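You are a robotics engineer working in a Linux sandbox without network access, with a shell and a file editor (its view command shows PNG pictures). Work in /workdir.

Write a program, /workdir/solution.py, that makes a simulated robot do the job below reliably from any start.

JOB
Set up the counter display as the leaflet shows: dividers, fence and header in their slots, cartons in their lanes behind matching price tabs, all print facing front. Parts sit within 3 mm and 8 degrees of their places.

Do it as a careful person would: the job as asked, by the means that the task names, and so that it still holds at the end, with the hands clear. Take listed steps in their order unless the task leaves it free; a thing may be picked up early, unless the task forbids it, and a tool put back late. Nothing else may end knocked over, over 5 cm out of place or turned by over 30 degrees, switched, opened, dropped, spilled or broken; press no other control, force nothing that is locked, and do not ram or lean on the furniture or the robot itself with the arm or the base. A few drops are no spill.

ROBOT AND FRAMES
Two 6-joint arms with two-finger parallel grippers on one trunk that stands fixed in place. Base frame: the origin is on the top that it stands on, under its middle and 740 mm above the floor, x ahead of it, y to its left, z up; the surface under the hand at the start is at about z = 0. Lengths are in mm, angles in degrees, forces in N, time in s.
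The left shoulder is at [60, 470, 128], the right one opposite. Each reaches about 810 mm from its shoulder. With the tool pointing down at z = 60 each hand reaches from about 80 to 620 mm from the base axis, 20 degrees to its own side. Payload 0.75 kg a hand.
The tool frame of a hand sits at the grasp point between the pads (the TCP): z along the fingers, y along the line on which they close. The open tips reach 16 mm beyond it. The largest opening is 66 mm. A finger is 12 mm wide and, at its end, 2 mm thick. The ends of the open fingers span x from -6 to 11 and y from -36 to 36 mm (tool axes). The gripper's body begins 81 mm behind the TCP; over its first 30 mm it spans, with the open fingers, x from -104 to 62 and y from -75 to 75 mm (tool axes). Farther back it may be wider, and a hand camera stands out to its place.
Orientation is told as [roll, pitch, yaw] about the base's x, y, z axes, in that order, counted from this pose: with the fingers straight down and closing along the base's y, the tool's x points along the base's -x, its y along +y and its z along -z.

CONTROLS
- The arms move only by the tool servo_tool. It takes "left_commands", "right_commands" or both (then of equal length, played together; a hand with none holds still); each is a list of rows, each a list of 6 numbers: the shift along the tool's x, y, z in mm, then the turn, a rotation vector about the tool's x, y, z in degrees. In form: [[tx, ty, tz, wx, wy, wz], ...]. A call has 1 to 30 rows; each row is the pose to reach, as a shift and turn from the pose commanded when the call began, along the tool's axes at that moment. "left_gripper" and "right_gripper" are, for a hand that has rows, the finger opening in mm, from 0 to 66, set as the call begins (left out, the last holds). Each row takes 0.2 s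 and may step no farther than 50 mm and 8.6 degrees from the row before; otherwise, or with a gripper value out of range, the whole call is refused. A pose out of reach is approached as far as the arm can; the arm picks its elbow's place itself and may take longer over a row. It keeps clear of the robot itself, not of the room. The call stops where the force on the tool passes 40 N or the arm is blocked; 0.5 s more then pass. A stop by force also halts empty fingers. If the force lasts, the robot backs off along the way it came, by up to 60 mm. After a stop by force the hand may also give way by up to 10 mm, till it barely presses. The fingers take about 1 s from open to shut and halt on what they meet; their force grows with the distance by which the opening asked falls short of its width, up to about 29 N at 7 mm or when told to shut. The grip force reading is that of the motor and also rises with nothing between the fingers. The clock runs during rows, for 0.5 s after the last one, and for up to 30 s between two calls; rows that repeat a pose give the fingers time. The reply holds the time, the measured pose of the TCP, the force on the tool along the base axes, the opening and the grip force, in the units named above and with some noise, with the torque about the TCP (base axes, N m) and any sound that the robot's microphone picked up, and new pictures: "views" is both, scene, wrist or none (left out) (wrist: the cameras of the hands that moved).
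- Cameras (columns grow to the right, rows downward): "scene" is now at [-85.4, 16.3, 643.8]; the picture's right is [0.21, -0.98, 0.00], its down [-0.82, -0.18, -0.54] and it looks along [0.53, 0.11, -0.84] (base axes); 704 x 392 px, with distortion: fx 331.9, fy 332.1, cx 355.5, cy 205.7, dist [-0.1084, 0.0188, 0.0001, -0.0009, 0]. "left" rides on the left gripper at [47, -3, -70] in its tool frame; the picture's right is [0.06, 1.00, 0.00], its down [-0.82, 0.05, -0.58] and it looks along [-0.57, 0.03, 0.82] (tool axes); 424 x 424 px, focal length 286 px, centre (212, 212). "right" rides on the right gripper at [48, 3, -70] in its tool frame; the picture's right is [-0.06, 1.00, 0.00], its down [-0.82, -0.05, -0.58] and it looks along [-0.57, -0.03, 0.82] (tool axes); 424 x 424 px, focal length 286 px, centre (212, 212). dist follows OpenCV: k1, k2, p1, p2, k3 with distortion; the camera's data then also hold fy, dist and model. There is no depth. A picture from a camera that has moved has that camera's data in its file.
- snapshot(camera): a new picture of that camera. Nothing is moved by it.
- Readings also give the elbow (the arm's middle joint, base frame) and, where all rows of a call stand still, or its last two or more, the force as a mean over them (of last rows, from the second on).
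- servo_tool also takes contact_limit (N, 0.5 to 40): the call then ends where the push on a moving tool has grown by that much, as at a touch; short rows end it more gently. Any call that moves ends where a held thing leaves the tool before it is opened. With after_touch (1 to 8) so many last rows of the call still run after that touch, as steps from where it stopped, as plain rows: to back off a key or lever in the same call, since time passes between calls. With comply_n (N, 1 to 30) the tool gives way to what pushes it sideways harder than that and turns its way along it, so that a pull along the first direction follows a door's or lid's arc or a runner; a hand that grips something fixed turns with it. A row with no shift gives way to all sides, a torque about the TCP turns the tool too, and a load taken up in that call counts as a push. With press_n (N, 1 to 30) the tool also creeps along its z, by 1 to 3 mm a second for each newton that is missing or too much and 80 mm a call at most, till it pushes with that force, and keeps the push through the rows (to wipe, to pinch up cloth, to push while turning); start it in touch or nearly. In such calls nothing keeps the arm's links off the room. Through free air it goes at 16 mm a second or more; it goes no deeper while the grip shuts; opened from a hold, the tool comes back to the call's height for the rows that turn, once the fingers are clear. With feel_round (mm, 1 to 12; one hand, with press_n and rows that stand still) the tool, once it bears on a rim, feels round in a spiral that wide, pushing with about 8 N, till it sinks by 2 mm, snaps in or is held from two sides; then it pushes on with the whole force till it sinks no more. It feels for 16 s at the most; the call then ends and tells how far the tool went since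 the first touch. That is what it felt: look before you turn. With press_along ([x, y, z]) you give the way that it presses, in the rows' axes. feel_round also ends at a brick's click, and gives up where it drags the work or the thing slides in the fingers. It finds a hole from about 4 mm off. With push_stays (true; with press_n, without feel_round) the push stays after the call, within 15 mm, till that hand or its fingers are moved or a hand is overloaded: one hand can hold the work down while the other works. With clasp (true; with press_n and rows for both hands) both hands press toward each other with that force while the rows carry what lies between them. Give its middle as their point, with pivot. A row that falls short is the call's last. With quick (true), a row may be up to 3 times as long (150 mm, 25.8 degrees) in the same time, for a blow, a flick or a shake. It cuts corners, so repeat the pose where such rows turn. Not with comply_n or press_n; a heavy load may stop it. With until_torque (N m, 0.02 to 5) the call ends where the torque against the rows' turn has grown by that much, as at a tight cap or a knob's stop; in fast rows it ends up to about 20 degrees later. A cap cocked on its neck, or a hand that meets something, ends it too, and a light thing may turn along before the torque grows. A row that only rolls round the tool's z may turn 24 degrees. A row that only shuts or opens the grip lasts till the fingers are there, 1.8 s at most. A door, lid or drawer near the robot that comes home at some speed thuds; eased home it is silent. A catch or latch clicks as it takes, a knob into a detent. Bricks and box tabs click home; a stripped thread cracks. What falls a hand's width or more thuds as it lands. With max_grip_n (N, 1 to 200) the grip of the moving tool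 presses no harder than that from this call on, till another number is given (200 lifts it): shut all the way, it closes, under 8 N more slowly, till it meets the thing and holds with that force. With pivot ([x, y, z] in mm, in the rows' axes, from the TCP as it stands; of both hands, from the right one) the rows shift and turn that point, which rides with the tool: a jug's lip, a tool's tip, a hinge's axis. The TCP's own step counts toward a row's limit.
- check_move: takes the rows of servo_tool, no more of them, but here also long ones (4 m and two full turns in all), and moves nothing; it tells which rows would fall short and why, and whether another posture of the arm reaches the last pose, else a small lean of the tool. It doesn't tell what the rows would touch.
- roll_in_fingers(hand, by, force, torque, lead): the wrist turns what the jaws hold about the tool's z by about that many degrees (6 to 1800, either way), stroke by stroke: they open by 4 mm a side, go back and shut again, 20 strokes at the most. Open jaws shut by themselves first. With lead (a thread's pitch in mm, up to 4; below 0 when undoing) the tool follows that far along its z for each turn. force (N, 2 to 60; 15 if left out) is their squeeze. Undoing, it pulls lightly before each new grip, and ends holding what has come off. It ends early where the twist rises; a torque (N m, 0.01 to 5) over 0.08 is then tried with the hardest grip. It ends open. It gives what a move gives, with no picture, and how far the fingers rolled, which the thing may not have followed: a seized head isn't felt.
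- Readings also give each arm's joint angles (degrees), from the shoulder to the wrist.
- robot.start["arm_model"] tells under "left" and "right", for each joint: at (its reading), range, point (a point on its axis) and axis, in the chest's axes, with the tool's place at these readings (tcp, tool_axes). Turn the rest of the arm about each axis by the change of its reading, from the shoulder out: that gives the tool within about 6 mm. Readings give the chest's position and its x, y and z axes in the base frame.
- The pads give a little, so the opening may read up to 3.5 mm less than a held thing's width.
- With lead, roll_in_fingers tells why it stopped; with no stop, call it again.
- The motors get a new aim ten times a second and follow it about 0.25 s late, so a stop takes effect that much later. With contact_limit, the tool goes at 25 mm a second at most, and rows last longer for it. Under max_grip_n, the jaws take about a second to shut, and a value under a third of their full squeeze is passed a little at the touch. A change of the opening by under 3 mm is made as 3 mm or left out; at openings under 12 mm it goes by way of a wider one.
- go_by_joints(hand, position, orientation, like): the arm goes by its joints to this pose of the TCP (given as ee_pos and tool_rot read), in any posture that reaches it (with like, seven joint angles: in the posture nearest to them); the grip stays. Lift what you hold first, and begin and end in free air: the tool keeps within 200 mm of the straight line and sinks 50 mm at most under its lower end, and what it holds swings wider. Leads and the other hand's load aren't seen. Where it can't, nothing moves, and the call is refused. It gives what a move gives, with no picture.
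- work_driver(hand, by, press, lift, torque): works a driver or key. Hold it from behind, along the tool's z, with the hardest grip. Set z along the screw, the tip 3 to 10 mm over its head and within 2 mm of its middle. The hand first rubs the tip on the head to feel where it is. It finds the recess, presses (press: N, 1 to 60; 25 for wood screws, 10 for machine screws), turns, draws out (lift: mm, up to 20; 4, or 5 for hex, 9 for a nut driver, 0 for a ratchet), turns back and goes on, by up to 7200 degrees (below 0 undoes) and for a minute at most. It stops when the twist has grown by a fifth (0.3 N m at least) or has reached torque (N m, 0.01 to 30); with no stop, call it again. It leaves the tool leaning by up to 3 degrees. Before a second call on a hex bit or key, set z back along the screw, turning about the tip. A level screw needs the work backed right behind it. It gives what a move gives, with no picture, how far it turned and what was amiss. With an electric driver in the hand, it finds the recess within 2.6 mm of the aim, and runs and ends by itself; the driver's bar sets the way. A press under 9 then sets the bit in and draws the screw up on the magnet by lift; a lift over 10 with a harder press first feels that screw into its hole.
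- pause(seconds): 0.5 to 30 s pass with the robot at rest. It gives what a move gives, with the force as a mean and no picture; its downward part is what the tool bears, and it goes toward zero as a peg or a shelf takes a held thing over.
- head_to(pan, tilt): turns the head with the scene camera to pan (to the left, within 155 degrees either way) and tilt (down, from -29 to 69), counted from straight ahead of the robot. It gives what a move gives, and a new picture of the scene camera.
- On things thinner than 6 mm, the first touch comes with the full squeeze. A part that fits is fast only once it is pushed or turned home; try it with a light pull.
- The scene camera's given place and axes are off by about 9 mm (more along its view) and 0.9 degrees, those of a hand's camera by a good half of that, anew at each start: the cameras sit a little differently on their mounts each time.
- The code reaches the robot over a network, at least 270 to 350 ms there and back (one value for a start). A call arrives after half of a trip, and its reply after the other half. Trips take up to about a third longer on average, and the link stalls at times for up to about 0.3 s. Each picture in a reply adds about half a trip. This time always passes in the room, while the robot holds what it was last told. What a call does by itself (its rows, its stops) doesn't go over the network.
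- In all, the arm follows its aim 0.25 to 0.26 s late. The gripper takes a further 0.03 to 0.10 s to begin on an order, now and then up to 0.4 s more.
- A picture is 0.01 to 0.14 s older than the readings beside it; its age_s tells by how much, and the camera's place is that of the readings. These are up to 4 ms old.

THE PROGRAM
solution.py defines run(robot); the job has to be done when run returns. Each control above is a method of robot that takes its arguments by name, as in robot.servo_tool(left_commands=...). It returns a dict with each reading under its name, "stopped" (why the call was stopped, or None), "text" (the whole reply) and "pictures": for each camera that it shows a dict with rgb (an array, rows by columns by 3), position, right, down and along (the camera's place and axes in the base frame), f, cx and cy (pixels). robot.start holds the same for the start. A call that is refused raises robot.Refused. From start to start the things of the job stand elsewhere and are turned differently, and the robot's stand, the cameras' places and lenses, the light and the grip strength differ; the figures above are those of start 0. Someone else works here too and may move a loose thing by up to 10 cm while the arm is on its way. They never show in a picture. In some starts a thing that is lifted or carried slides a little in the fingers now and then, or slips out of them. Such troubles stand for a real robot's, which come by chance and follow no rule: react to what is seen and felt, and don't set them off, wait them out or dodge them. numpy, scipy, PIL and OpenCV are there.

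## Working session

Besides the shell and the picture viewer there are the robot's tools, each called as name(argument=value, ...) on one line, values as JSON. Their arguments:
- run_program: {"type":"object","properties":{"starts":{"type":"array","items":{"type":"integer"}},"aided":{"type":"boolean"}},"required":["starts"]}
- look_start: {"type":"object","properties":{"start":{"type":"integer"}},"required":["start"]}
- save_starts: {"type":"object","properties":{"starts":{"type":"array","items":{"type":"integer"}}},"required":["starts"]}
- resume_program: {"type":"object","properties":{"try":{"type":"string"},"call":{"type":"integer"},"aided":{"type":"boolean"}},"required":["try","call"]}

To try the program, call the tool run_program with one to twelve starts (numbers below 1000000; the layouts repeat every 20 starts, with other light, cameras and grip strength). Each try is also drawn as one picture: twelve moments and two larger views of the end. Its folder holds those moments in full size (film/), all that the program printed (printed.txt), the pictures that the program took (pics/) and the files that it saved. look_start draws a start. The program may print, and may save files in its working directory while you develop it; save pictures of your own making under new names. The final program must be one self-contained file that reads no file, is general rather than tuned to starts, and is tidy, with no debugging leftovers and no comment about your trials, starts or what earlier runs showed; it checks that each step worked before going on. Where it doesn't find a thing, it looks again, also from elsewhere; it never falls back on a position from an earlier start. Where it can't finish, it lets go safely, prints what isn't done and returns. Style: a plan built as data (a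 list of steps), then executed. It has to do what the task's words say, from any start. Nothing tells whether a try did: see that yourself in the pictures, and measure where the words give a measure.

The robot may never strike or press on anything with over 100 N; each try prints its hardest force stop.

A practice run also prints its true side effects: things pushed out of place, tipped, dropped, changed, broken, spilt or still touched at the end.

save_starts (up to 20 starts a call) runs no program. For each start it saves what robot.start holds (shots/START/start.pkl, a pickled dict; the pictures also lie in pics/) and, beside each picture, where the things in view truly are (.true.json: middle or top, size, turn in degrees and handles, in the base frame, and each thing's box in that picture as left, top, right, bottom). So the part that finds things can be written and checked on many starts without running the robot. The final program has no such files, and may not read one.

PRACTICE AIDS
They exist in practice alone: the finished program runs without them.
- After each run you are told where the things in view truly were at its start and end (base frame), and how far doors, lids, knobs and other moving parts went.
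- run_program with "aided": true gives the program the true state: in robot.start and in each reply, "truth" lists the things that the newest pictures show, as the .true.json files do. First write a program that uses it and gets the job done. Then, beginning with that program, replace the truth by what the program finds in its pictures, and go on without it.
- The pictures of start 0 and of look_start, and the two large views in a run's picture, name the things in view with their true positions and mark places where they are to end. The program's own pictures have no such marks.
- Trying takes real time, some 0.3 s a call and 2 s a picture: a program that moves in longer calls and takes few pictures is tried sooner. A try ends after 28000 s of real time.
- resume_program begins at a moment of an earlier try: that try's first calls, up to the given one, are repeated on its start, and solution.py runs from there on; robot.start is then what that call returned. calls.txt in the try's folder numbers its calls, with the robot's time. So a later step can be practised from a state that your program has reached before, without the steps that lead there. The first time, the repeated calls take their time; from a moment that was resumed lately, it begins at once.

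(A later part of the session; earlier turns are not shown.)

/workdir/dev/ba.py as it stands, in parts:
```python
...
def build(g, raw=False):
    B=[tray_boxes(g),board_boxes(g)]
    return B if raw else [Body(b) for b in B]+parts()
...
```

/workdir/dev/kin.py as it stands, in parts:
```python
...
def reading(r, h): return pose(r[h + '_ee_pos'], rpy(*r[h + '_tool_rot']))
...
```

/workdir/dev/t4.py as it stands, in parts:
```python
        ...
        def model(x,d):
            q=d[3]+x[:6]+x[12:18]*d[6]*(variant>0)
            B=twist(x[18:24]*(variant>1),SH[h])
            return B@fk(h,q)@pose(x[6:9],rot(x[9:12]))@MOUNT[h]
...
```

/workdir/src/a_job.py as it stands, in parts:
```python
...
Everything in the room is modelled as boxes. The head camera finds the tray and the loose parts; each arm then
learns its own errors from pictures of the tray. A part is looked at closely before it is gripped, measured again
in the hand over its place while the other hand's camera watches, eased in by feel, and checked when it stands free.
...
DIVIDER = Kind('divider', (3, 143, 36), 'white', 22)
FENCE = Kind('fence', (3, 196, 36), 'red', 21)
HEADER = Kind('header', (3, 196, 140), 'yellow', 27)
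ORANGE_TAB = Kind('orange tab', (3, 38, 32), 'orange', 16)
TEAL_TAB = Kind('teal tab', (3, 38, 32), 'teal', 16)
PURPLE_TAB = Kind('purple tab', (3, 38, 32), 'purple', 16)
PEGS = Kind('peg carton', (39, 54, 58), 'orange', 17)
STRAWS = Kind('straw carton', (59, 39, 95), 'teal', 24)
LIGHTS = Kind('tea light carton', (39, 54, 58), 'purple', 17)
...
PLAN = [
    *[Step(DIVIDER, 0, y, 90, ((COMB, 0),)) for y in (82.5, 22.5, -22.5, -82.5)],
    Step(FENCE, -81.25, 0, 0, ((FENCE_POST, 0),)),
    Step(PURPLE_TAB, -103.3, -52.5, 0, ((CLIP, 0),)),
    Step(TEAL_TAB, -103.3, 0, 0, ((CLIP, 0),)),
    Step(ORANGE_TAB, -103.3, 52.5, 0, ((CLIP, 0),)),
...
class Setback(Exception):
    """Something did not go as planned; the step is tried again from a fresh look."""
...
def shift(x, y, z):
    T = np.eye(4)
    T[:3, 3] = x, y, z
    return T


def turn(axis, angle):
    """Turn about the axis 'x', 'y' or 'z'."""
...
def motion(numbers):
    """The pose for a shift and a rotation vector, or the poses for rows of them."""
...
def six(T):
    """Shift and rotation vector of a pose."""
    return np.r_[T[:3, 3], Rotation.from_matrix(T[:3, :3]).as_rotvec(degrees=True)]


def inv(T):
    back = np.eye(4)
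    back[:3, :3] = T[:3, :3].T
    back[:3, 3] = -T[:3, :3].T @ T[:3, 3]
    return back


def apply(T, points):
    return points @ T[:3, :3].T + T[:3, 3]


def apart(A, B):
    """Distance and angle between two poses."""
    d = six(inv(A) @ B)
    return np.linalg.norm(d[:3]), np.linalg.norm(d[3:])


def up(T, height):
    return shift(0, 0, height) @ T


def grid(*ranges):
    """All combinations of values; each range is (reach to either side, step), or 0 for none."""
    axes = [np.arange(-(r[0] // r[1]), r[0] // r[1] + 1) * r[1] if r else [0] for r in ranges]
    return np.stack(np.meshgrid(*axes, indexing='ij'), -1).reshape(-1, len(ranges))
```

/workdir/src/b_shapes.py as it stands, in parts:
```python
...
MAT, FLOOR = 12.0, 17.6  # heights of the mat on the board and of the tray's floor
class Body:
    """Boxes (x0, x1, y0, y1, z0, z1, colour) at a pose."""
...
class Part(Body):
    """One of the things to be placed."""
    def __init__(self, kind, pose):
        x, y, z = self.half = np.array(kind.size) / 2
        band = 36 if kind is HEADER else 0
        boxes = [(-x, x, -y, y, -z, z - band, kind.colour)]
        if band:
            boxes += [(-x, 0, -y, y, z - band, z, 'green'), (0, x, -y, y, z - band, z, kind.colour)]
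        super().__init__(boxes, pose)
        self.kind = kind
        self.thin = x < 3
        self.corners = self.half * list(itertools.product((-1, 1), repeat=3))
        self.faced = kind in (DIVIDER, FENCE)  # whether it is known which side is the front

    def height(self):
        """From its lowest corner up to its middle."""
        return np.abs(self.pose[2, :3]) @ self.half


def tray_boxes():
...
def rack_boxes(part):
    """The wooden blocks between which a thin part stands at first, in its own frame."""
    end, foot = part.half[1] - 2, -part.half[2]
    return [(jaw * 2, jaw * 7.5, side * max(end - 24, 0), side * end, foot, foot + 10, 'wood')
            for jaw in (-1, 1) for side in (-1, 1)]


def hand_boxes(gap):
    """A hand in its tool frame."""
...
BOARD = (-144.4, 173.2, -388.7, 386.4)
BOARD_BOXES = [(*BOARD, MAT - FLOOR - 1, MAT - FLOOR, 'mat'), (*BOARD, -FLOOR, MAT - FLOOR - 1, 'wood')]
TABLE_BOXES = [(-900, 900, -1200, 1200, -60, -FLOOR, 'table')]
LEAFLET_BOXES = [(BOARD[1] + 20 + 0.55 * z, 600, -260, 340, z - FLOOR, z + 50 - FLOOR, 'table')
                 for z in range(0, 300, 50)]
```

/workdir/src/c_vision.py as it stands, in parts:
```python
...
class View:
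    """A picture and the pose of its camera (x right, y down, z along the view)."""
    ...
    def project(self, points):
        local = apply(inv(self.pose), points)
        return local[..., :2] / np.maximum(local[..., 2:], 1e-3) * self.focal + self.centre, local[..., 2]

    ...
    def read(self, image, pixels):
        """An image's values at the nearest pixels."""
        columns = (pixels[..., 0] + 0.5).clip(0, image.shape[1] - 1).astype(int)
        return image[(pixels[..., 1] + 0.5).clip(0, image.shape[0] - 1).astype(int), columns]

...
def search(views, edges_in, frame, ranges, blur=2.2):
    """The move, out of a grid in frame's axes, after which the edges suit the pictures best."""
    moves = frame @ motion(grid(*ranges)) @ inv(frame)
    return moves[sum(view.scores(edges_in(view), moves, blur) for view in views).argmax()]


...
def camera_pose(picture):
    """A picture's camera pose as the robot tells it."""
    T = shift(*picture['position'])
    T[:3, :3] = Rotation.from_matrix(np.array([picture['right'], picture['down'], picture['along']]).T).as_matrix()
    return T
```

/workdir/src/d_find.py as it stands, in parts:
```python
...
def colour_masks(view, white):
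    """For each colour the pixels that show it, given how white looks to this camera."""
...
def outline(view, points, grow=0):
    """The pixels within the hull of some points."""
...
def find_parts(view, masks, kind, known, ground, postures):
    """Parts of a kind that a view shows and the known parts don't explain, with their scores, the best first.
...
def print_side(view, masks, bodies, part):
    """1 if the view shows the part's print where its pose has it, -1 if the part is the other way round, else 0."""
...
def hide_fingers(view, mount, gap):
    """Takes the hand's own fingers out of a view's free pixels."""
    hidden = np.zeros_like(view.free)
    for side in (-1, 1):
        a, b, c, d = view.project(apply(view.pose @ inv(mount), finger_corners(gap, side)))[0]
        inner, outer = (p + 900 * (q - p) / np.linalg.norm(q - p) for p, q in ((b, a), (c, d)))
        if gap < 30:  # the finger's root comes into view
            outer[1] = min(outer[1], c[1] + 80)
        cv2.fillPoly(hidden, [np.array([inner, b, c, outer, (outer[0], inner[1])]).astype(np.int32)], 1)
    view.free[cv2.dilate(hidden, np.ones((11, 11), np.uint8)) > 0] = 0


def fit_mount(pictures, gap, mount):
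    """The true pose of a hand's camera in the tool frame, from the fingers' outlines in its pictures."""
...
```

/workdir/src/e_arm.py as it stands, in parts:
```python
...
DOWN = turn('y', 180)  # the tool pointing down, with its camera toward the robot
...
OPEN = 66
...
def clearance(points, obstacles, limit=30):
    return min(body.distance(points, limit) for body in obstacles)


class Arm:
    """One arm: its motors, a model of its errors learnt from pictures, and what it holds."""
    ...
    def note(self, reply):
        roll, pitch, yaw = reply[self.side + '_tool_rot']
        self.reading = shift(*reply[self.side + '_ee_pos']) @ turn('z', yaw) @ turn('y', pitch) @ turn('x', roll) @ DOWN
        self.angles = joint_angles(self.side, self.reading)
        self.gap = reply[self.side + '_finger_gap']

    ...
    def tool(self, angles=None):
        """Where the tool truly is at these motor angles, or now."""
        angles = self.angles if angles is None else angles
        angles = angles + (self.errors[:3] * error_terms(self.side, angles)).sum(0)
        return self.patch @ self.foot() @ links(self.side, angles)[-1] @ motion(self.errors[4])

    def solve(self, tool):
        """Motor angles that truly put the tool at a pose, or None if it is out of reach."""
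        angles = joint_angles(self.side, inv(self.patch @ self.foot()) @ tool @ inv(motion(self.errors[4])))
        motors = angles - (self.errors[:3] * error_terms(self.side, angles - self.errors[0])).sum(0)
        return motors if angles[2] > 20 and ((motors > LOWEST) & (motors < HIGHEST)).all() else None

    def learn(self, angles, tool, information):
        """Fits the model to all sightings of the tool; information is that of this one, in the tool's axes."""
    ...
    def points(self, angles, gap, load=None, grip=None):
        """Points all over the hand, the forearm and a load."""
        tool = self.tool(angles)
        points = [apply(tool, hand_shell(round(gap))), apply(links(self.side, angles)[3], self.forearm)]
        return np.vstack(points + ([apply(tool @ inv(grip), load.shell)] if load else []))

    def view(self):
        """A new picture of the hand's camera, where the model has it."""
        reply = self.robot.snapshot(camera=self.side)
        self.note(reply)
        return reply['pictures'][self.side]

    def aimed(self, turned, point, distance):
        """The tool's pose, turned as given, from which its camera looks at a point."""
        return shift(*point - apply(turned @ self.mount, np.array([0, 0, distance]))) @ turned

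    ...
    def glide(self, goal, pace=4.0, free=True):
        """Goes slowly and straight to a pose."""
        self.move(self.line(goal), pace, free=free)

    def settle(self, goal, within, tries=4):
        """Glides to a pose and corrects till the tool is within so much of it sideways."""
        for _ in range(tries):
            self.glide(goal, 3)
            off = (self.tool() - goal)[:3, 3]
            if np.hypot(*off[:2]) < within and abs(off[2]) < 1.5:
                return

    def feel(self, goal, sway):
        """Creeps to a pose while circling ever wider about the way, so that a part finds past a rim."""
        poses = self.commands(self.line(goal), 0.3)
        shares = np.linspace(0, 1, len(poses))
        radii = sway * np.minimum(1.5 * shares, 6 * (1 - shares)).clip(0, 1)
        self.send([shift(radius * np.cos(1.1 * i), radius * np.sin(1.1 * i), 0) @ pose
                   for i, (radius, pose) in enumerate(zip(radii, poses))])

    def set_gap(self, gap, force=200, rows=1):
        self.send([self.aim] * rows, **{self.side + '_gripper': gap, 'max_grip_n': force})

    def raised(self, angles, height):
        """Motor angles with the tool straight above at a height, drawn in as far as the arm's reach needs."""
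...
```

View /workdir/pics/a.png

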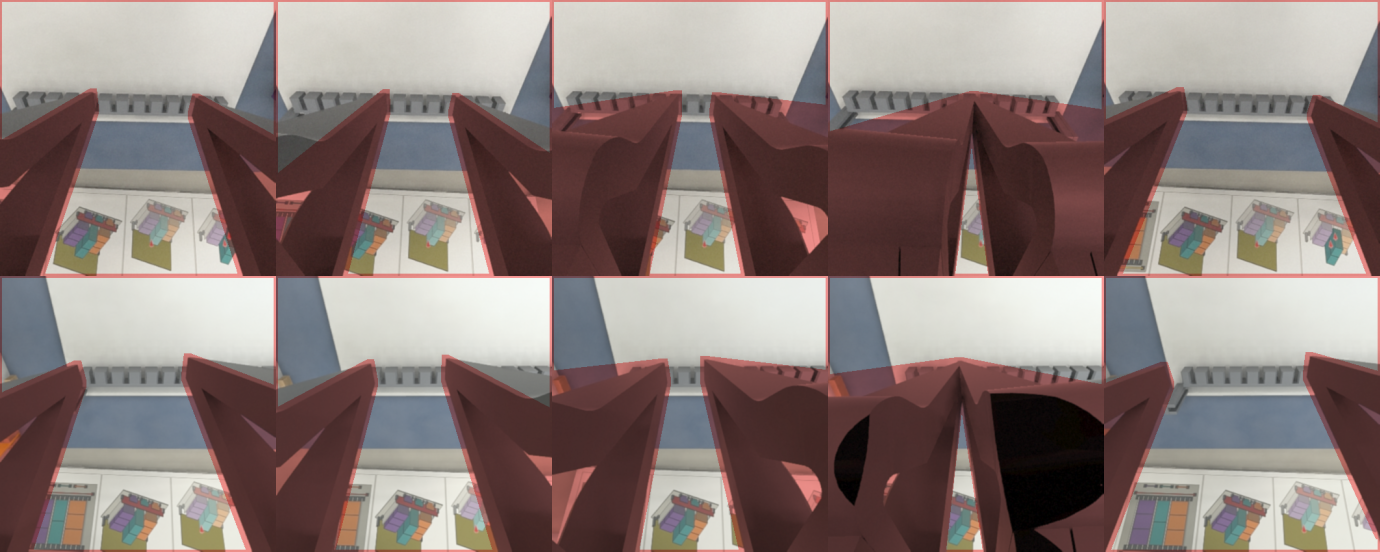

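```bash
cd /workdir; python - <<'EOF'
s=open('src/d_find.py').read()
s=s.replace("""        if gap < 30:  # the finger's root comes into view
            outer[1] = min(outer[1], c[1] + 80)
""","""        outer[1] = min(outer[1], c[1] + 80)  # the finger's root stands out beyond that line
""")
open('src/d_find.py','w').write(s)
s=open('src/e_arm.py').read()
s=s.replace('''    def view(self):
        """A new picture of the hand's camera, where the model has it."""
        reply = self.robot.snapshot(camera=self.side)
        self.note(reply)
        return reply['pictures'][self.side]
''','''    def picture(self):
        reply = self.robot.snapshot(camera=self.side)
        self.note(reply)
        return reply['pictures'][self.side]

    def view(self, picture, angles=None):
        """A picture of the hand's camera, placed where the model has that camera."""
        view = View(picture, self.tool(angles) @ self.mount)
        hide_fingers(view, self.mount, self.gap)
        return view
''')
open('src/e_arm.py','w').write(s)
EOF
cat > src/f_work.py <<'EOF'
# ---------------------------------------------------------------------------------------------------------- work

# A leg carries a part with one arm and one grip (the tool's pose in the part's frame) to a target pose.
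Leg = namedtuple('Leg', 'arm grip target final cost')
SURVEY_ORDER = (HEADER, STRAWS, PEGS, LIGHTS, FENCE, DIVIDER, TEAL_TAB, PURPLE_TAB, ORANGE_TAB)
CARTON_GRIP = 6  # N
ROBOT_BOXES = [(-160, 45, -45, 45, 0, 700, 'black'), (-40, 140, 390, 550, 0, 160, 'black'),
               (-40, 140, -550, -390, 0, 160, 'black')]


def leaned(yaw, tilt):
    """The tool pointing down, turned by yaw, with its fingers swung by tilt away from its camera."""
    return turn('z', yaw) @ turn('y', -tilt) @ DOWN


def grips(part):
    """The ways to take an upright part by its top, each with the opening to come down with."""
    for yaw, tilt in itertools.product((90, -90) if part.thin else (0, 180), (0, 10, -10, 20, -20, 30, -30, 38, -38)):
        turned = leaned(yaw, tilt)
        tips = apply(turned, np.array([(-3, 0, 16), (9, 0, 16)]))
        middle = apply(turned, np.array([3, 0, 8]))
        yield shift(-middle[0], -middle[1], part.half[2] - part.kind.bite - tips[:, 2].min()) @ turned


def width_in(part, grip):
    return 2 * np.abs(grip[:3, 1]) @ part.half


def opening_for(part, grip):
    return min(OPEN, width_in(part, grip) + 16)


class Workshop:
    """What is known of the room, and the work that the two arms do in it."""

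    def __init__(self, robot):
        self.robot = robot
        self.arms = [Arm(robot, side) for side in ('left', 'right')]
        somewhere = shift(330, 0, FLOOR)
        self.tray, self.board, self.table, self.leaflet = (
            Body(boxes, somewhere) for boxes in (tray_boxes(), BOARD_BOXES, TABLE_BOXES, LEAFLET_BOXES))
        self.trunk = Body(ROBOT_BOXES, np.eye(4))
        self.racks, self.loose, self.placed = [], [], {}
        self.head_error = np.eye(4)

    def other(self, arm):
        return self.arms[1 - self.arms.index(arm)]

    def things(self):
        return [self.table, self.board, self.tray, *self.racks, *self.loose, *self.placed.values()]

    def obstacles(self, but=None):
        return [body for body in self.things() if body is not but] + [self.leaflet, self.trunk]

    def scene(self, arm):
        """All that an arm's camera may see."""
        return self.things() + self.other(arm).bodies()

    def ground(self, point):
        """Height of what lies under a point; None outside the work area."""
        x, y, _ = apply(inv(self.tray.pose), point)
        if not (-330 < x < BOARD[1] + 45 and -600 < y < 600):
            return None
        if -112 < x < 92 and abs(y) < 108:
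            return FLOOR
        return MAT if BOARD[0] < x < BOARD[1] and BOARD[2] < y < BOARD[3] else 0

    def place_of(self, step):
        return self.tray.pose @ shift(step.x, step.y, step.kind.size[2] / 2) @ turn('z', step.yaw)

    def travel(self, arm, goal, **options):
        other = self.other(arm)
        arm.travel(goal, self.obstacles(arm.load) + other.bodies(), **options)

    def park(self, arm):
        goal = shift(260, -420 * arm.inward, 240) @ DOWN
        if apart(arm.tool(), goal)[0] > 30:
            self.travel(arm, goal)

    # Getting to know the room

    def prepare(self):
        for arm in self.arms:
            high = arm.raised(arm.angles, max(240, arm.reading[2, 3]))
            arm.move([high, arm.solve(shift(260, -420 * arm.inward, 240) @ DOWN)], 40, ease=True,
                     **{arm.side + '_gripper': OPEN})
        self.find_tray()
        self.survey(*self.head_view())
        for arm in self.arms:
            self.calibrate(arm)
            self.park(arm)

    def find_tray(self):
        x, _, z = self.robot.start['pictures']['scene']['position']
        tilt = np.degrees(np.arctan2(z, 330 - x))
        furniture = [self.table, self.board, self.tray]
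        for pan, more in ((0, 0), (0, 8), (20, 0), (-20, 0)):
            picture = self.robot.head_to(pan=pan, tilt=float(min(tilt + more, 68)))['pictures']['scene']
            view, middle = View(picture, camera_pose(picture)), shift(330, 0, FLOOR)
            for body in furniture:
                body.pose = middle
            move = search([view], lambda seen: seen.edges(furniture, [self.tray], 4), middle,
                          ((200, 6), (280, 6), 0, 0, 0, (24, 4)))
            for body in furniture + [self.leaflet]:
                body.pose = move @ middle
            if fit_camera(view, furniture, [self.tray], view.pose, (9, 9, 12, 1, 1, 1)).share > 0.6:
                self.head_error = inv(camera_pose(picture)) @ view.pose
                return
        raise Setback('the tray was not found')

    def white_in(self, view):
        return np.median(view.read(view.image, view.project(apply(self.tray.pose, grid((45, 5), (70, 5), 0)))[0]), 0)

    def head_view(self):
        picture = self.robot.snapshot(camera='scene')['pictures']['scene']
        view = View(picture, camera_pose(picture) @ self.head_error)
        fit_camera(view, self.things(), [self.tray, self.board], view.pose, (6, 6, 9, 0.7, 0.7, 0.7))
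        if not self.placed:
            self.head_white = self.white_in(view)
        return view, self.head_white

    def lacking(self, kind):
        known = self.loose + list(self.placed.values())
        return sum(step.kind is kind for step in PLAN) - sum(part.kind is kind for part in known)

    def survey(self, view, white):
        """Adds the parts that a view shows and that are not known yet."""
        masks = colour_masks(view, white)
        mat = np.array([(x, y, MAT - FLOOR) for x in BOARD[:2] for y in BOARD[2:]]) * (0.98, 0.98, 1)
        masks['white'] &= outline(view, apply(self.tray.pose, mat)) & ~outline(view, apply(self.tray.pose, self.tray.shell), 2)
        for kind in SURVEY_ORDER:
            if self.lacking(kind) <= 0:
                continue
            known = self.racks + self.loose + list(self.placed.values())
            for _, part in find_parts(view, masks, kind, known, self.ground, [np.eye(4)])[:self.lacking(kind)]:
                if kind is DIVIDER and part.pose[1, 0] < 0:
                    part.pose = part.pose @ turn('z', 180)
                self.loose.append(part)
                fit_body(part, [view], self.things(), part.pose, (5, 5, 0.01, 0.01, 0.01, 6))
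                if part.thin:
                    part.rack = Body(rack_boxes(part), part.pose)
                    self.racks.append(part.rack)

    def calibrate(self, arm):
        """Learns an arm's errors from pictures of the tray taken in many postures."""
        postures = ((60, 0, 0, 250), (90, 15, 0, 220), (115, 0, 10, 230), (75, -18, 0, 210), (45, 28, 0, 230),
                    (30, 0, -15, 200), (0, 12, -20, 230), (-20, -5, -10, 220), (55, 5, 20, 190))
        shots = []
        for yaw, tilt, roll, distance in postures:
            turned = turn('z', yaw * arm.inward) @ turn('x', -roll * arm.inward) @ leaned(0, tilt)
            goal = arm.aimed(turned, apply(self.tray.pose, np.array([-10, -25 * arm.inward, 0])), distance)
            angles = arm.solve(goal)
            if angles is not None and clearance(arm.points(angles, OPEN), self.obstacles(), 40) >= 40:
                self.travel(arm, goal, margin=40)
                shots.append((arm.picture(), arm.angles))
        arm.mount = fit_mount([picture for picture, _ in shots], arm.gap, arm.mount)
        for picture, angles in shots + shots:
            if any(angles is sighting[0] for sighting in arm.sightings):
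                continue
            view = arm.view(picture, angles)
            wide = 4 if arm.sightings else 12
            ranges = (0, 0, (2 * wide, wide), (wide, 0.65), (wide, 0.65), (0.7 * wide, 2.7))
            fit = fit_camera(view, self.things(), [self.tray], view.pose @ inv(arm.mount), (20, 20, 20, 6, 6, 6), ranges)
            if fit.share > 0.5:
                arm.learn(angles, view.pose @ inv(arm.mount), fit.information)
                arm.white = self.white_in(view) if arm.white is None else arm.white
        if len(arm.sightings) < 3:
            raise Setback(f'the {arm.side} camera could not make out the tray')

    def sight(self, arm):
        """A view of an arm's camera near the tray, which also corrects the arm's model."""
        view = arm.view(arm.picture())
        expected = view.pose
        fit = fit_camera(view, self.scene(arm), [self.tray], arm.tool(), (1.2, 1.2, 1.2, 0.3, 0.3, 0.3))
        if fit.share > 0.4 and fit.count > 25:
            arm.learn(arm.angles, view.pose @ inv(arm.mount), fit.information)
        else:
            view.pose = expected
        return view

    # Planning

    def effort(self, arm, part, grip, pose, rise):
        """How awkward it is to have the part at a pose with a grip and to lift it from there; inf if impossible."""
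        low, high = arm.solve(pose @ grip), arm.solve(up(pose @ grip, rise))
        if low is None or high is None:
            return np.inf
        room = clearance(arm.points(low, opening_for(part, grip)), self.obstacles(part), 10)
        if room < 1.5:
            return np.inf
        return 2 * (10 - room) + 0.8 * max(0, 55 - high[2]) + 0.3 * max(0, abs(low[5]) - 110) + 0.3 * max(0, low[2] - 135)

    def best_leg(self, part, start, target, final):
        legs = []
        for arm, grip in itertools.product(self.arms, grips(part)):
            cost = 0.3 * np.degrees(np.arccos(np.clip(-grip[2, 2], -1, 1))) + self.effort(arm, part, grip, target, 75)
            if cost < np.inf:
                legs.append(Leg(arm, grip, target, final, cost + self.effort(arm, part, grip, start, 50)))
        return min((leg for leg in legs if leg.cost < np.inf), key=lambda leg: leg.cost, default=None)

    def rests(self, part):
        """Free poses in which the part can stand between two legs, those nearest to both arms first."""
        spots = grid((180, 10), (120, 30), 0) + (290, 0, 0)
        for spot in sorted(spots, key=lambda p: np.hypot(p[0], abs(p[1]) + 470)):
            heights = {self.ground(spot + corner * 1.25) for corner in part.corners}
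            if heights in ({0}, {MAT}):
                pose = shift(*spot[:2], heights.pop() + part.half[2])
                others = [body for body in self.obstacles(part) if body not in (self.table, self.board)]
                if clearance(apply(pose, part.shell), others, 75) >= 20 and spot[0] > 120:
                    yield pose

    def plan_leg(self, part, place):
        """The next leg on a part's way to its place: the last one if one arm can do it, else one to a rest."""
        leg = self.best_leg(part, part.pose, place, True)
        if leg or part.thin:
            return leg
        options = []
        for rest in itertools.islice(self.rests(part), 0, 12, 2):
            onward = self.best_leg(part, rest, place, True)
            leg = onward and self.best_leg(part, part.pose, rest, False)
            if leg:
                options.append(leg._replace(cost=leg.cost + onward.cost))
        return min(options, key=lambda leg: leg.cost, default=None)

    # Taking a part

    def look_at(self, arm, part, turned):
        """Goes to where a camera has a good view of a part, and corrects the part's pose by it."""
        top = part.pose[:3, 3] + (0, 0, max(part.height() - 12, 0))
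        nearest = max(150, 1.15 * max(part.kind.size[:2]))
        for distance in nearest + np.array([0, 20, 40, 70, 100, -20]):
            goal = arm.aimed(turned, top, distance)
            angles = arm.solve(goal)
            if angles is not None and clearance(arm.points(angles, OPEN), self.obstacles(), 20) >= 20:
                break
        else:
            raise Setback(f'no view of the {part.kind.name}')
        self.travel(arm, goal, **{arm.side + '_gripper': OPEN})
        view = arm.view(arm.picture())
        spin = (3, 1) if max(part.kind.size) > 100 else (24, 4)
        fit = fit_body(part, [view], self.scene(arm), part.pose, (10, 10, 2, 0.7, 0.7, 10),
                       ((12, 1.2), (12, 1.2), 0, 0, 0, spin))
        self.confirm(part, fit)
        return view

    def confirm(self, part, fit):
        if fit.share < 0.45 or fit.count < 15:
            self.loose.remove(part)
            raise Setback(f'the {part.kind.name} is not where it was')
        if part.rack:
            part.rack.pose = part.pose

    def read_print(self, arm, part):
        """Finds out which way a part's print faces."""
        for yaw in sorted((0, 180), key=lambda yaw: -(part.pose @ turn('z', yaw))[0, 0]):
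            view = self.look_at(arm, part, part.pose @ shift(*-inv(part.pose)[:3, 3] * 0) @ leaned(yaw, 0) * ROTATION)
            side = print_side(view, colour_masks(view, arm.white), self.scene(arm), part)
            if side:
                part.pose, part.faced = part.pose @ turn('z', 90 - 90 * side), True
                return
        raise Setback(f"the {part.kind.name}'s print could not be made out")

    def pick(self, part, leg):
        arm, grip = leg.arm, leg.grip
        self.look_at(arm, part, part.pose @ grip * ROTATION)
        above = part.kind.bite + 14
        self.travel(arm, up(part.pose @ grip, above), **{arm.side + '_gripper': max(opening_for(part, grip), 40)})
        view = arm.view(arm.picture())
        self.confirm(part, fit_body(part, [view], self.scene(arm), part.pose, (1, 1, 0.7, 0.3, 0.3, 0.5)))
        if arm.gap > opening_for(part, grip) + 3:
            arm.set_gap(opening_for(part, grip))
        arm.glide(up(part.pose @ grip, above - 8))
        arm.settle(part.pose @ grip, 0.9)
        arm.grip = inv(part.pose) @ arm.tool()
        arm.set_gap(0, 200 if part.thin else CARTON_GRIP, rows=1 if part.thin else 8)
        if not -5 < arm.gap - width_in(part, grip) < 3:
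            raise Setback(f'the fingers did not close on the {part.kind.name}')
        # The pads turn and centre the part between them.
        held = six(inv(grip) @ arm.grip) * (1, 0, 1, 0, 1, 0)
        arm.load, arm.grip, part.rack = part, grip @ motion(held), None
        arm.glide(up(arm.tool(), 30), free=False)

    # Putting it in its place

    def watch(self, watcher, part, poses, angles):
        """Takes the free hand to where its camera best sees a part at the last of its poses, held at these angles."""
        worker = self.other(watcher)
        ghosts = [Part(part.kind, pose) for pose in poses]
        busy = ghosts + [body for q in angles for body in worker.bodies(q)]
        bodies = [body for body in self.things() if body is not part] + [ghosts[-1]] + worker.bodies(angles[-1])
        point = (poses[-1][:3, 3] + apply(self.tray.pose, np.array([0, 0, 20]))) / 2
        best = (0, None)
        for yaw, tilt, distance in itertools.product((50, 70, 30), (20, 5, 32), (220, 260, 310)):
            goal = watcher.aimed(leaned(yaw * watcher.inward, tilt), point, distance)
            q = watcher.solve(goal)
            if q is None or clearance(watcher.points(q, OPEN), self.obstacles(part) + busy, 25) < 25:
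                continue
            view = watcher.view(self.blank, q)
            edges = view.edges(bodies, [ghosts[-1]], 3.5)
            slopes = view.slopes(edges, poses[-1])
            spread = np.linalg.inv(slopes.T @ slopes + np.eye(6)).diagonal()
            merit = 1 / (spread @ (1, 1, 0.3, *np.radians(part.half[[2, 2, 1]]) ** 2))
            best = max(best, (merit, goal), key=lambda option: option[0])
        if best[1] is None:
            raise Setback(f'no view of the place of the {part.kind.name}')
        self.travel(watcher, best[1], **{watcher.side + '_gripper': OPEN})

    def measure(self, arm, cameras):
        """Corrects the pose of the part in an arm's fingers."""
        part, views = arm.load, [self.sight(camera) for camera in cameras]
        part.pose = arm.tool() @ inv(arm.grip)
        bodies = self.things()
        for view, camera in zip(views, cameras):
            if camera is not arm:
                for box in hand_boxes(arm.gap):
                    view.free[outline(view, apply(arm.tool(), Body([box], np.eye(4)).shell))] = 0
        fit = fit_body(part, views, bodies, arm.tool(), (4, 1, 3, 1, 3, 1))
        if fit.share < 0.5:
            part.pose = arm.tool() @ inv(arm.grip)
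            fit = fit_body(part, views, bodies, arm.tool(), (10, 1, 10, 1, 10, 1),
                           ((16, 1.3), 0, (16, 1.3), 0, (24, 1.5), 0))
        if fit.share < 0.4:
            raise Setback(f'the {part.kind.name} is not seen in the fingers')
        arm.grip = inv(part.pose) @ arm.tool()

    def foot_heights(self, part):
        """Heights of a part's four lower corners over the tray's floor."""
        return np.sort(apply(inv(self.tray.pose) @ part.pose, part.corners)[:, 2])[:4]

    def insert(self, arm, step):
        part, place, watcher = arm.load, self.place_of(step), self.other(arm)

        def over(height, aside):
            return self.tray.pose @ shift(aside, 0, height) @ inv(self.tray.pose) @ place

        rim, aside = step.gates[0]
        poses = [over(85, aside), over(0, 0), over(rim + 6, aside)]
        angles = [arm.raised(arm.solve(place @ arm.grip), (pose @ arm.grip)[2, 3]) for pose in poses]
        self.watch(watcher, part, poses, angles)
        self.travel(arm, over(rim + 16, aside) @ arm.grip)
        arm.glide(over(rim + 8, aside) @ arm.grip)
        self.measure(arm, [arm, watcher])
        for rim, aside in step.gates:
            for attempt in range(8):
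                arm.settle(over(rim + 3, aside) @ arm.grip, 0.8, 3)
                arm.feel(over(rim - 6, aside) @ arm.grip, min(2 + 0.5 * attempt, 3.5))
                self.measure(arm, [watcher])
                if self.foot_heights(part).max() < rim - 1.5:
                    break
                arm.glide(up(arm.tool(), rim + 5 - self.foot_heights(part).min()), free=False)
                self.measure(arm, [arm, watcher])
            else:
                raise Setback(f'the {part.kind.name} would not go in')
        arm.glide(over(-1.5, 0) @ arm.grip, 1.5, free=False)

    def set_down(self, arm, target):
        self.travel(arm, up(target, 20) @ arm.grip)
        arm.glide(up(target, 6) @ arm.grip)
        arm.glide(up(target, -2) @ arm.grip, 1.5, free=False)

    def let_go(self, arm):
        part = arm.load
        arm.load = None
        arm.set_gap(min(OPEN, width_in(part, arm.grip) + 12), rows=2)
        arm.glide(up(arm.tool(), part.kind.bite + 20), 6, free=False)

    def in_place(self, arm, part, step):
        """Measures a part that stands free in the tray, and tells whether it is at its place."""
        place = self.place_of(step)
        part.pose = place
        views = [self.sight(camera) for camera in (arm, self.other(arm))]
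        for box in hand_boxes(arm.gap):
            views[1].free[outline(views[1], apply(arm.tool(), Body([box], np.eye(4)).shell))] = 0
        fit = fit_body(part, views, self.things(), place, (2, 2, 2, 2, 2, 2))
        self.confirm(part, fit)
        distance, angle = apart(part.pose, place)
        return distance < 2.2 and angle < 4

    def carry(self, step):
        """Carries a part one leg toward the step's place; tells whether it is there."""
        place = self.place_of(step)
        parts = sorted((part for part in self.loose if part.kind is step.kind), key=lambda p: apart(p.pose, place)[0])
        if not parts:
            self.hunt(step.kind)
            return False
        part, leg = next(((part, leg) for part in parts for leg in [self.plan_leg(part, place)] if leg), (None, None))
        if not leg:
            raise Setback(f'no way to grip a {step.kind.name}')
        self.park(self.other(leg.arm)) if self.in_the_way(leg, part) else None
        if not part.faced:
            self.read_print(leg.arm, part)
            return False
        self.pick(part, leg)
        if not leg.final:
            self.set_down(leg.arm, leg.target)
            self.let_go(leg.arm)
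            return False
        self.insert(leg.arm, step)
        self.let_go(leg.arm)
        if not self.in_place(leg.arm, part, step):
            raise Setback(f'the {step.kind.name} is off its place')
        self.loose.remove(part)
        self.placed[step] = part
        return True

    def in_the_way(self, leg, part):
        idle = self.other(leg.arm).tool()[:2, 3]
        return min(np.hypot(*idle - pose[:2, 3]) for pose in [part.pose] + [leg.target] * (not leg.final)) < 330

    def hunt(self, kind):
        """Looks for a part that is not known: with the head, then with the hands from above."""
        for arm in self.arms:
            self.park(arm)
        self.survey(*self.head_view())
        for arm, x, y in [(arm, x, y) for arm in self.arms for x, y in ((-70, 250), (70, 250), (-150, 80))]:
            if any(part.kind is kind for part in self.loose):
                return
            goal = arm.aimed(leaned(0, -10), apply(self.tray.pose, np.array([x, -y * arm.inward, 0])), 300)
            if arm.solve(goal) is not None:
                self.travel(arm, goal, **{arm.side + '_gripper': OPEN})
                self.survey(arm.view(arm.picture()), arm.white)
                self.park(arm)
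        raise Setback(f'no {kind.name} was found')

    def recover(self):
        for arm in self.arms:
            if arm.load:
                self.let_go(arm)

    def do(self, step):
        for _ in range(8):
            try:
                if self.carry(step):
                    return True
            except Setback as setback:
                print(f'{step.kind.name}: {setback}')
                self.recover()
        return False


def run(robot):
    shop = Workshop(robot)
    shop.prepare()
    for step in PLAN:
        if not shop.do(step):
            print('Not done:', step)
            break
    for arm in shop.arms:
        shop.park(arm)
EOF
python - <<'EOF'
s=open('/workdir/src/f_work.py').read()
s=s.replace("part.pose @ shift(*-inv(part.pose)[:3, 3] * 0) @ leaned(yaw, 0) * ROTATION","turn_of(part.pose @ leaned(yaw, 0))").replace("part.pose @ grip * ROTATION","turn_of(part.pose @ grip)")
s=s.replace("view = watcher.view(self.blank, q)","view = watcher.view(self.robot.start['pictures'][watcher.side], q)")
open('/workdir/src/f_work.py','w').write(s)
s=open('/workdir/src/a_job.py').read()
s=s.replace('''def grid(''','''def turn_of(T):
    """A pose without its shift."""
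    return shift(*-T[:3, 3]) @ T


def grid(''')
open('/workdir/src/a_job.py','w').write(s)
s=open('/workdir/src/b_shapes.py').read()
s=s.replace("""        self.faced = kind""","""        self.rack = None
        self.faced = kind""")
open('/workdir/src/b_shapes.py','w').write(s)
EOF
cat > src/z_dev.py <<'EOF'


# ======== development tail ========
import pickle as _pk, time as _time, copy as _copy, os as _os, sys as _sys, traceback as _tb
np.set_printoptions(precision=2, suppress=True, linewidth=200)
_S = dict(n=0, t=0.0, shop=None, k=0, cpu=_time.process_time())
_log = open('trace.txt', 'w', buffering=1)
def _say(*a): print('[%d %.0fs]' % (_S['n'], _S['t']), *a, file=_log)
class _Proxy:
    def __init__(s, r): s._r = r; s.start = r.start; s.Refused = r.Refused
    def __getattr__(s, name):
        def f(**kw):
            r = getattr(s._r, name)(**kw); _S['n'] += 1; _S['t'] = r.get('time_s', 0)
            extra = {k: v for k, v in r.items() if not k.startswith(('left', 'right', 'chest', 'head', 'time', 'text', 'pictures', 'truth')) and v}
            if extra: _say('REPLY', extra)
            _S['last'] = r
            return r
        return f
def _light(b): return dict(low=b.low, high=b.high, colours=b.colours, pose=b.pose.copy(), kind=getattr(b, 'kind', None) and b.kind.name)
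def _dump(tag, views, bodies, target, before, args):
    _S['k'] += 1; _os.makedirs('fits', exist_ok=True)
    _pk.dump(dict(tag=tag, n=_S['n'], views=[dict(pose=v.pose, focal=v.focal, centre=v.centre, free=np.packbits(v.free), png=cv2.imencode('.png', v.image.clip(0, 255).round().astype(np.uint8))[1]) for v in views],
                  bodies=[_light(b) for b in bodies], target=[bodies.index(b) for b in target], before=before, args=args), open('fits/%03d.pkl' % _S['k'], 'wb'))
    return _S['k']
_fb, _fc = fit_body, fit_camera
def fit_body(body, views, bodies, frame, sigma, ranges=None):
    T = body.pose; f = _fb(body, views, bodies, frame, sigma, ranges); who = _sys._getframe(1).f_code.co_name
    k = _dump(who, views, bodies, [body], T, (frame, sigma, ranges))
    _say('  #%d body' % k, who, body.kind.name, '%.2f %d' % f[:2], 'moved', six(inv(frame) @ body.pose @ inv(T) @ frame), 'at', six(inv(_S['shop'].tray.pose) @ body.pose)); return f
def fit_camera(view, bodies, wanted, frame, sigma, ranges=None):
    T = view.pose; f = _fc(view, bodies, wanted, frame, sigma, ranges); who = _sys._getframe(1).f_code.co_name
    k = _dump(who, [view], bodies, wanted, T, (frame, sigma, ranges))
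    _say('  #%d cam' % k, who, '%.2f %d' % f[:2], six(inv(frame) @ view.pose @ inv(T) @ frame)); return f
def _wrap(cls, name, after):
    old = getattr(cls, name)
    def new(self, *a, **k):
        r = old(self, *a, **k); after(self, r, *a, **k); return r
    setattr(cls, name, new)
def _off(arm, goal): return np.r_[(arm.tool() - goal)[:3, 3], six(arm.tool() @ inv(goal))[3:]]
def _force(arm): return np.array(_S['last'][arm.side + '_ft_force'])
_wrap(Arm, 'settle', lambda s, r, goal, *a, **k: _say('  settle', s.side, _off(s, goal)))
_wrap(Arm, 'feel', lambda s, r, goal, *a, **k: _say('  feel', s.side, _off(s, goal), 'F', _force(s)))
_wrap(Arm, 'glide', lambda s, r, goal, *a, **k: k.get('free', True) or _say('  glide', s.side, _off(s, goal), 'F', _force(s)))
_wrap(Arm, 'set_gap', lambda s, r, *a, **k: _say('  gap', s.side, a, s.gap, _S['last'][s.side + '_grip_force']))
_wrap(Workshop, 'calibrate', lambda s, r, arm: _say('calibrated', arm.side, len(arm.sightings), arm.errors.round(2).tolist(), 'slack', arm.slack))
_wrap(Workshop, 'plan_leg', lambda s, r, part, place: _say('LEG', part.kind.name, r and (r.arm.side, 'final' if r.final else r.target[:3, 3], round(r.cost), 'yaw %.0f tilt %.0f' % (np.degrees(np.arctan2(-r.grip[0, 1], r.grip[1, 1])), np.degrees(np.arcsin(r.grip[2, 0])))), 'cpu %.0f' % (_time.process_time() - _S['cpu'])))
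_wrap(Workshop, '__init__', lambda s, r, robot: _S.update(shop=s))
_si = Setback.__init__
def _setback(s, *a): _si(s, *a); _say('SETBACK', *a)
Setback.__init__ = _setback
_run = run
def run(robot):
    t = _time.time()
    try: _run(_Proxy(robot))
    finally:
        print('cpu %.0f real %.0f' % (_time.process_time() - _S['cpu'], _time.time() - t))
        _pk.dump(dict(tray=_S['shop'].tray.pose, arms=[(a.side, a.sightings, a.errors, a.mount) for a in _S['shop'].arms]), open('state.pkl', 'wb'))
EOF
cat > build.sh <<'EOF'
#!/bin/bash
# build.sh [final] [extra python]
cd /workdir
if [ "$1" = final ]; then cat src/[a-y]_*.py > solution.py; else cat src/[a-z]_*.py > solution.py; echo "$1" >> solution.py; fi
python -c "import ast;ast.parse(open('solution.py').read())" && wc -l solution.py
EOF
chmod +x build.sh; ./build.sh "PLAN_ALL = PLAN; _do = Workshop.do; Workshop.do = lambda s, step: PLAN.index(step) < 2 and _do(s, step)"
```

```text
1346 solution.py
```

run_program(starts=[23])

```text
start 23: the program crashed; ended at 17 s after 6 calls; force stops 0; side effects: none; picture: runs/007_start23/film.png
truly, at the start (base frame, mm): lane divider middle [370.0, -215.0, 30.0], turned 0.0 degrees; lane divider middle [370.0, -270.0, 30.0], turned 0.0 degrees; lane divider middle [370.0, -325.0, 30.0], turned 0.0 degrees; lane divider middle [370.0, -380.0, 30.0], turned 0.0 degrees; front fence middle [245.0, -300.0, 30.0], turned -90.0 degrees; header panel middle [491.0, -330.0, 82.0], turned -90.0 degrees; orange price tab middle [240.0, 295.0, 28.0], turned -90.0 degrees; peg carton middle [312.0, 300.0, 41.0], turned -87.0 degrees; peg carton middle [312.0, 212.0, 41.0], turned -92.0 degrees; peg carton middle [292.0, 121.0, 41.0], turned 124.0 degrees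; teal price tab middle [240.0, 210.0, 28.0], turned -90.0 degrees; straw carton middle [472.0, 300.0, 60.0], turned -92.0 degrees; straw carton middle [472.0, 212.0, 60.0], turned -89.0 degrees; purple price tab middle [240.0, 125.0, 28.0], turned -90.0 degrees; tea light carton middle [390.0, 300.0, 41.0], turned -89.0 degrees; tea light carton middle [390.0, 212.0, 41.0], turned -87.0 degrees
truly, at the end (base frame, mm): lane divider middle [370.0, -215.0, 30.0], turned 0.0 degrees; lane divider middle [370.0, -270.0, 30.0], turned 0.0 degrees; lane divider middle [370.0, -325.0, 30.0], turned 0.0 degrees; lane divider middle [370.0, -380.0, 30.0], turned 0.0 degrees; front fence middle [245.0, -300.0, 30.0], turned -90.0 degrees; header panel middle [491.0, -330.0, 82.0], turned -90.0 degrees; orange price tab middle [240.0, 295.0, 28.0], turned -90.0 degrees; peg carton middle [312.0, 300.0, 41.0], turned -87.0 degrees; peg carton middle [312.0, 212.0, 41.0], turned -92.0 degrees; peg carton middle [292.0, 121.0, 41.0], turned 124.0 degrees; teal price tab middle [240.0, 210.0, 28.0], turned -90.0 degrees; straw carton middle [472.0, 300.0, 60.0], turned -92.0 degrees; straw carton middle [472.0, 212.0, 60.0], turned -89.0 degrees; purple price tab middle [240.0, 125.0, 28.0], turned -90.0 degrees; tea light carton middle [390.0, 300.0, 41.0], turned -89.0 degrees; tea light carton middle [390.0, 212.0, 41.0], turned -87.0 degrees
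cpu 4 real 17
Traceback (most recent call last):
  File "solution.py", line 1342, in run
    try: _run(_Proxy(robot))
         ~~~~^^^^^^^^^^^^^^^
  File "solution.py", line 1282, in run
    shop.prepare()
    ~~~~~~~~~~~~^^
  File "solution.py", line 929, in prepare
    self.calibrate(arm)
    ~~~~~~~~~~~~~~^^^^^
  File "solution.py", line 1325, in new
    r = old(self, *a, **k); after(self, r, *a, **k); return r
  File "solution.py", line 994, in calibrate
    shots.append((arm.picture(), arm.angles))
                  ~~~~~~~~~~~^^
  File "solution.py", line 706, in picture
    self.note(reply)
    ~~~~~~~~~^^^^^^^
  File "solution.py", line 646, in note
    roll, pitch, yaw = reply[self.side + '_tool_rot']
                       ~~~~~^^^^^^^^^^^^^^^^^^^^^^^^^
KeyError: 'left_tool_rot'
```

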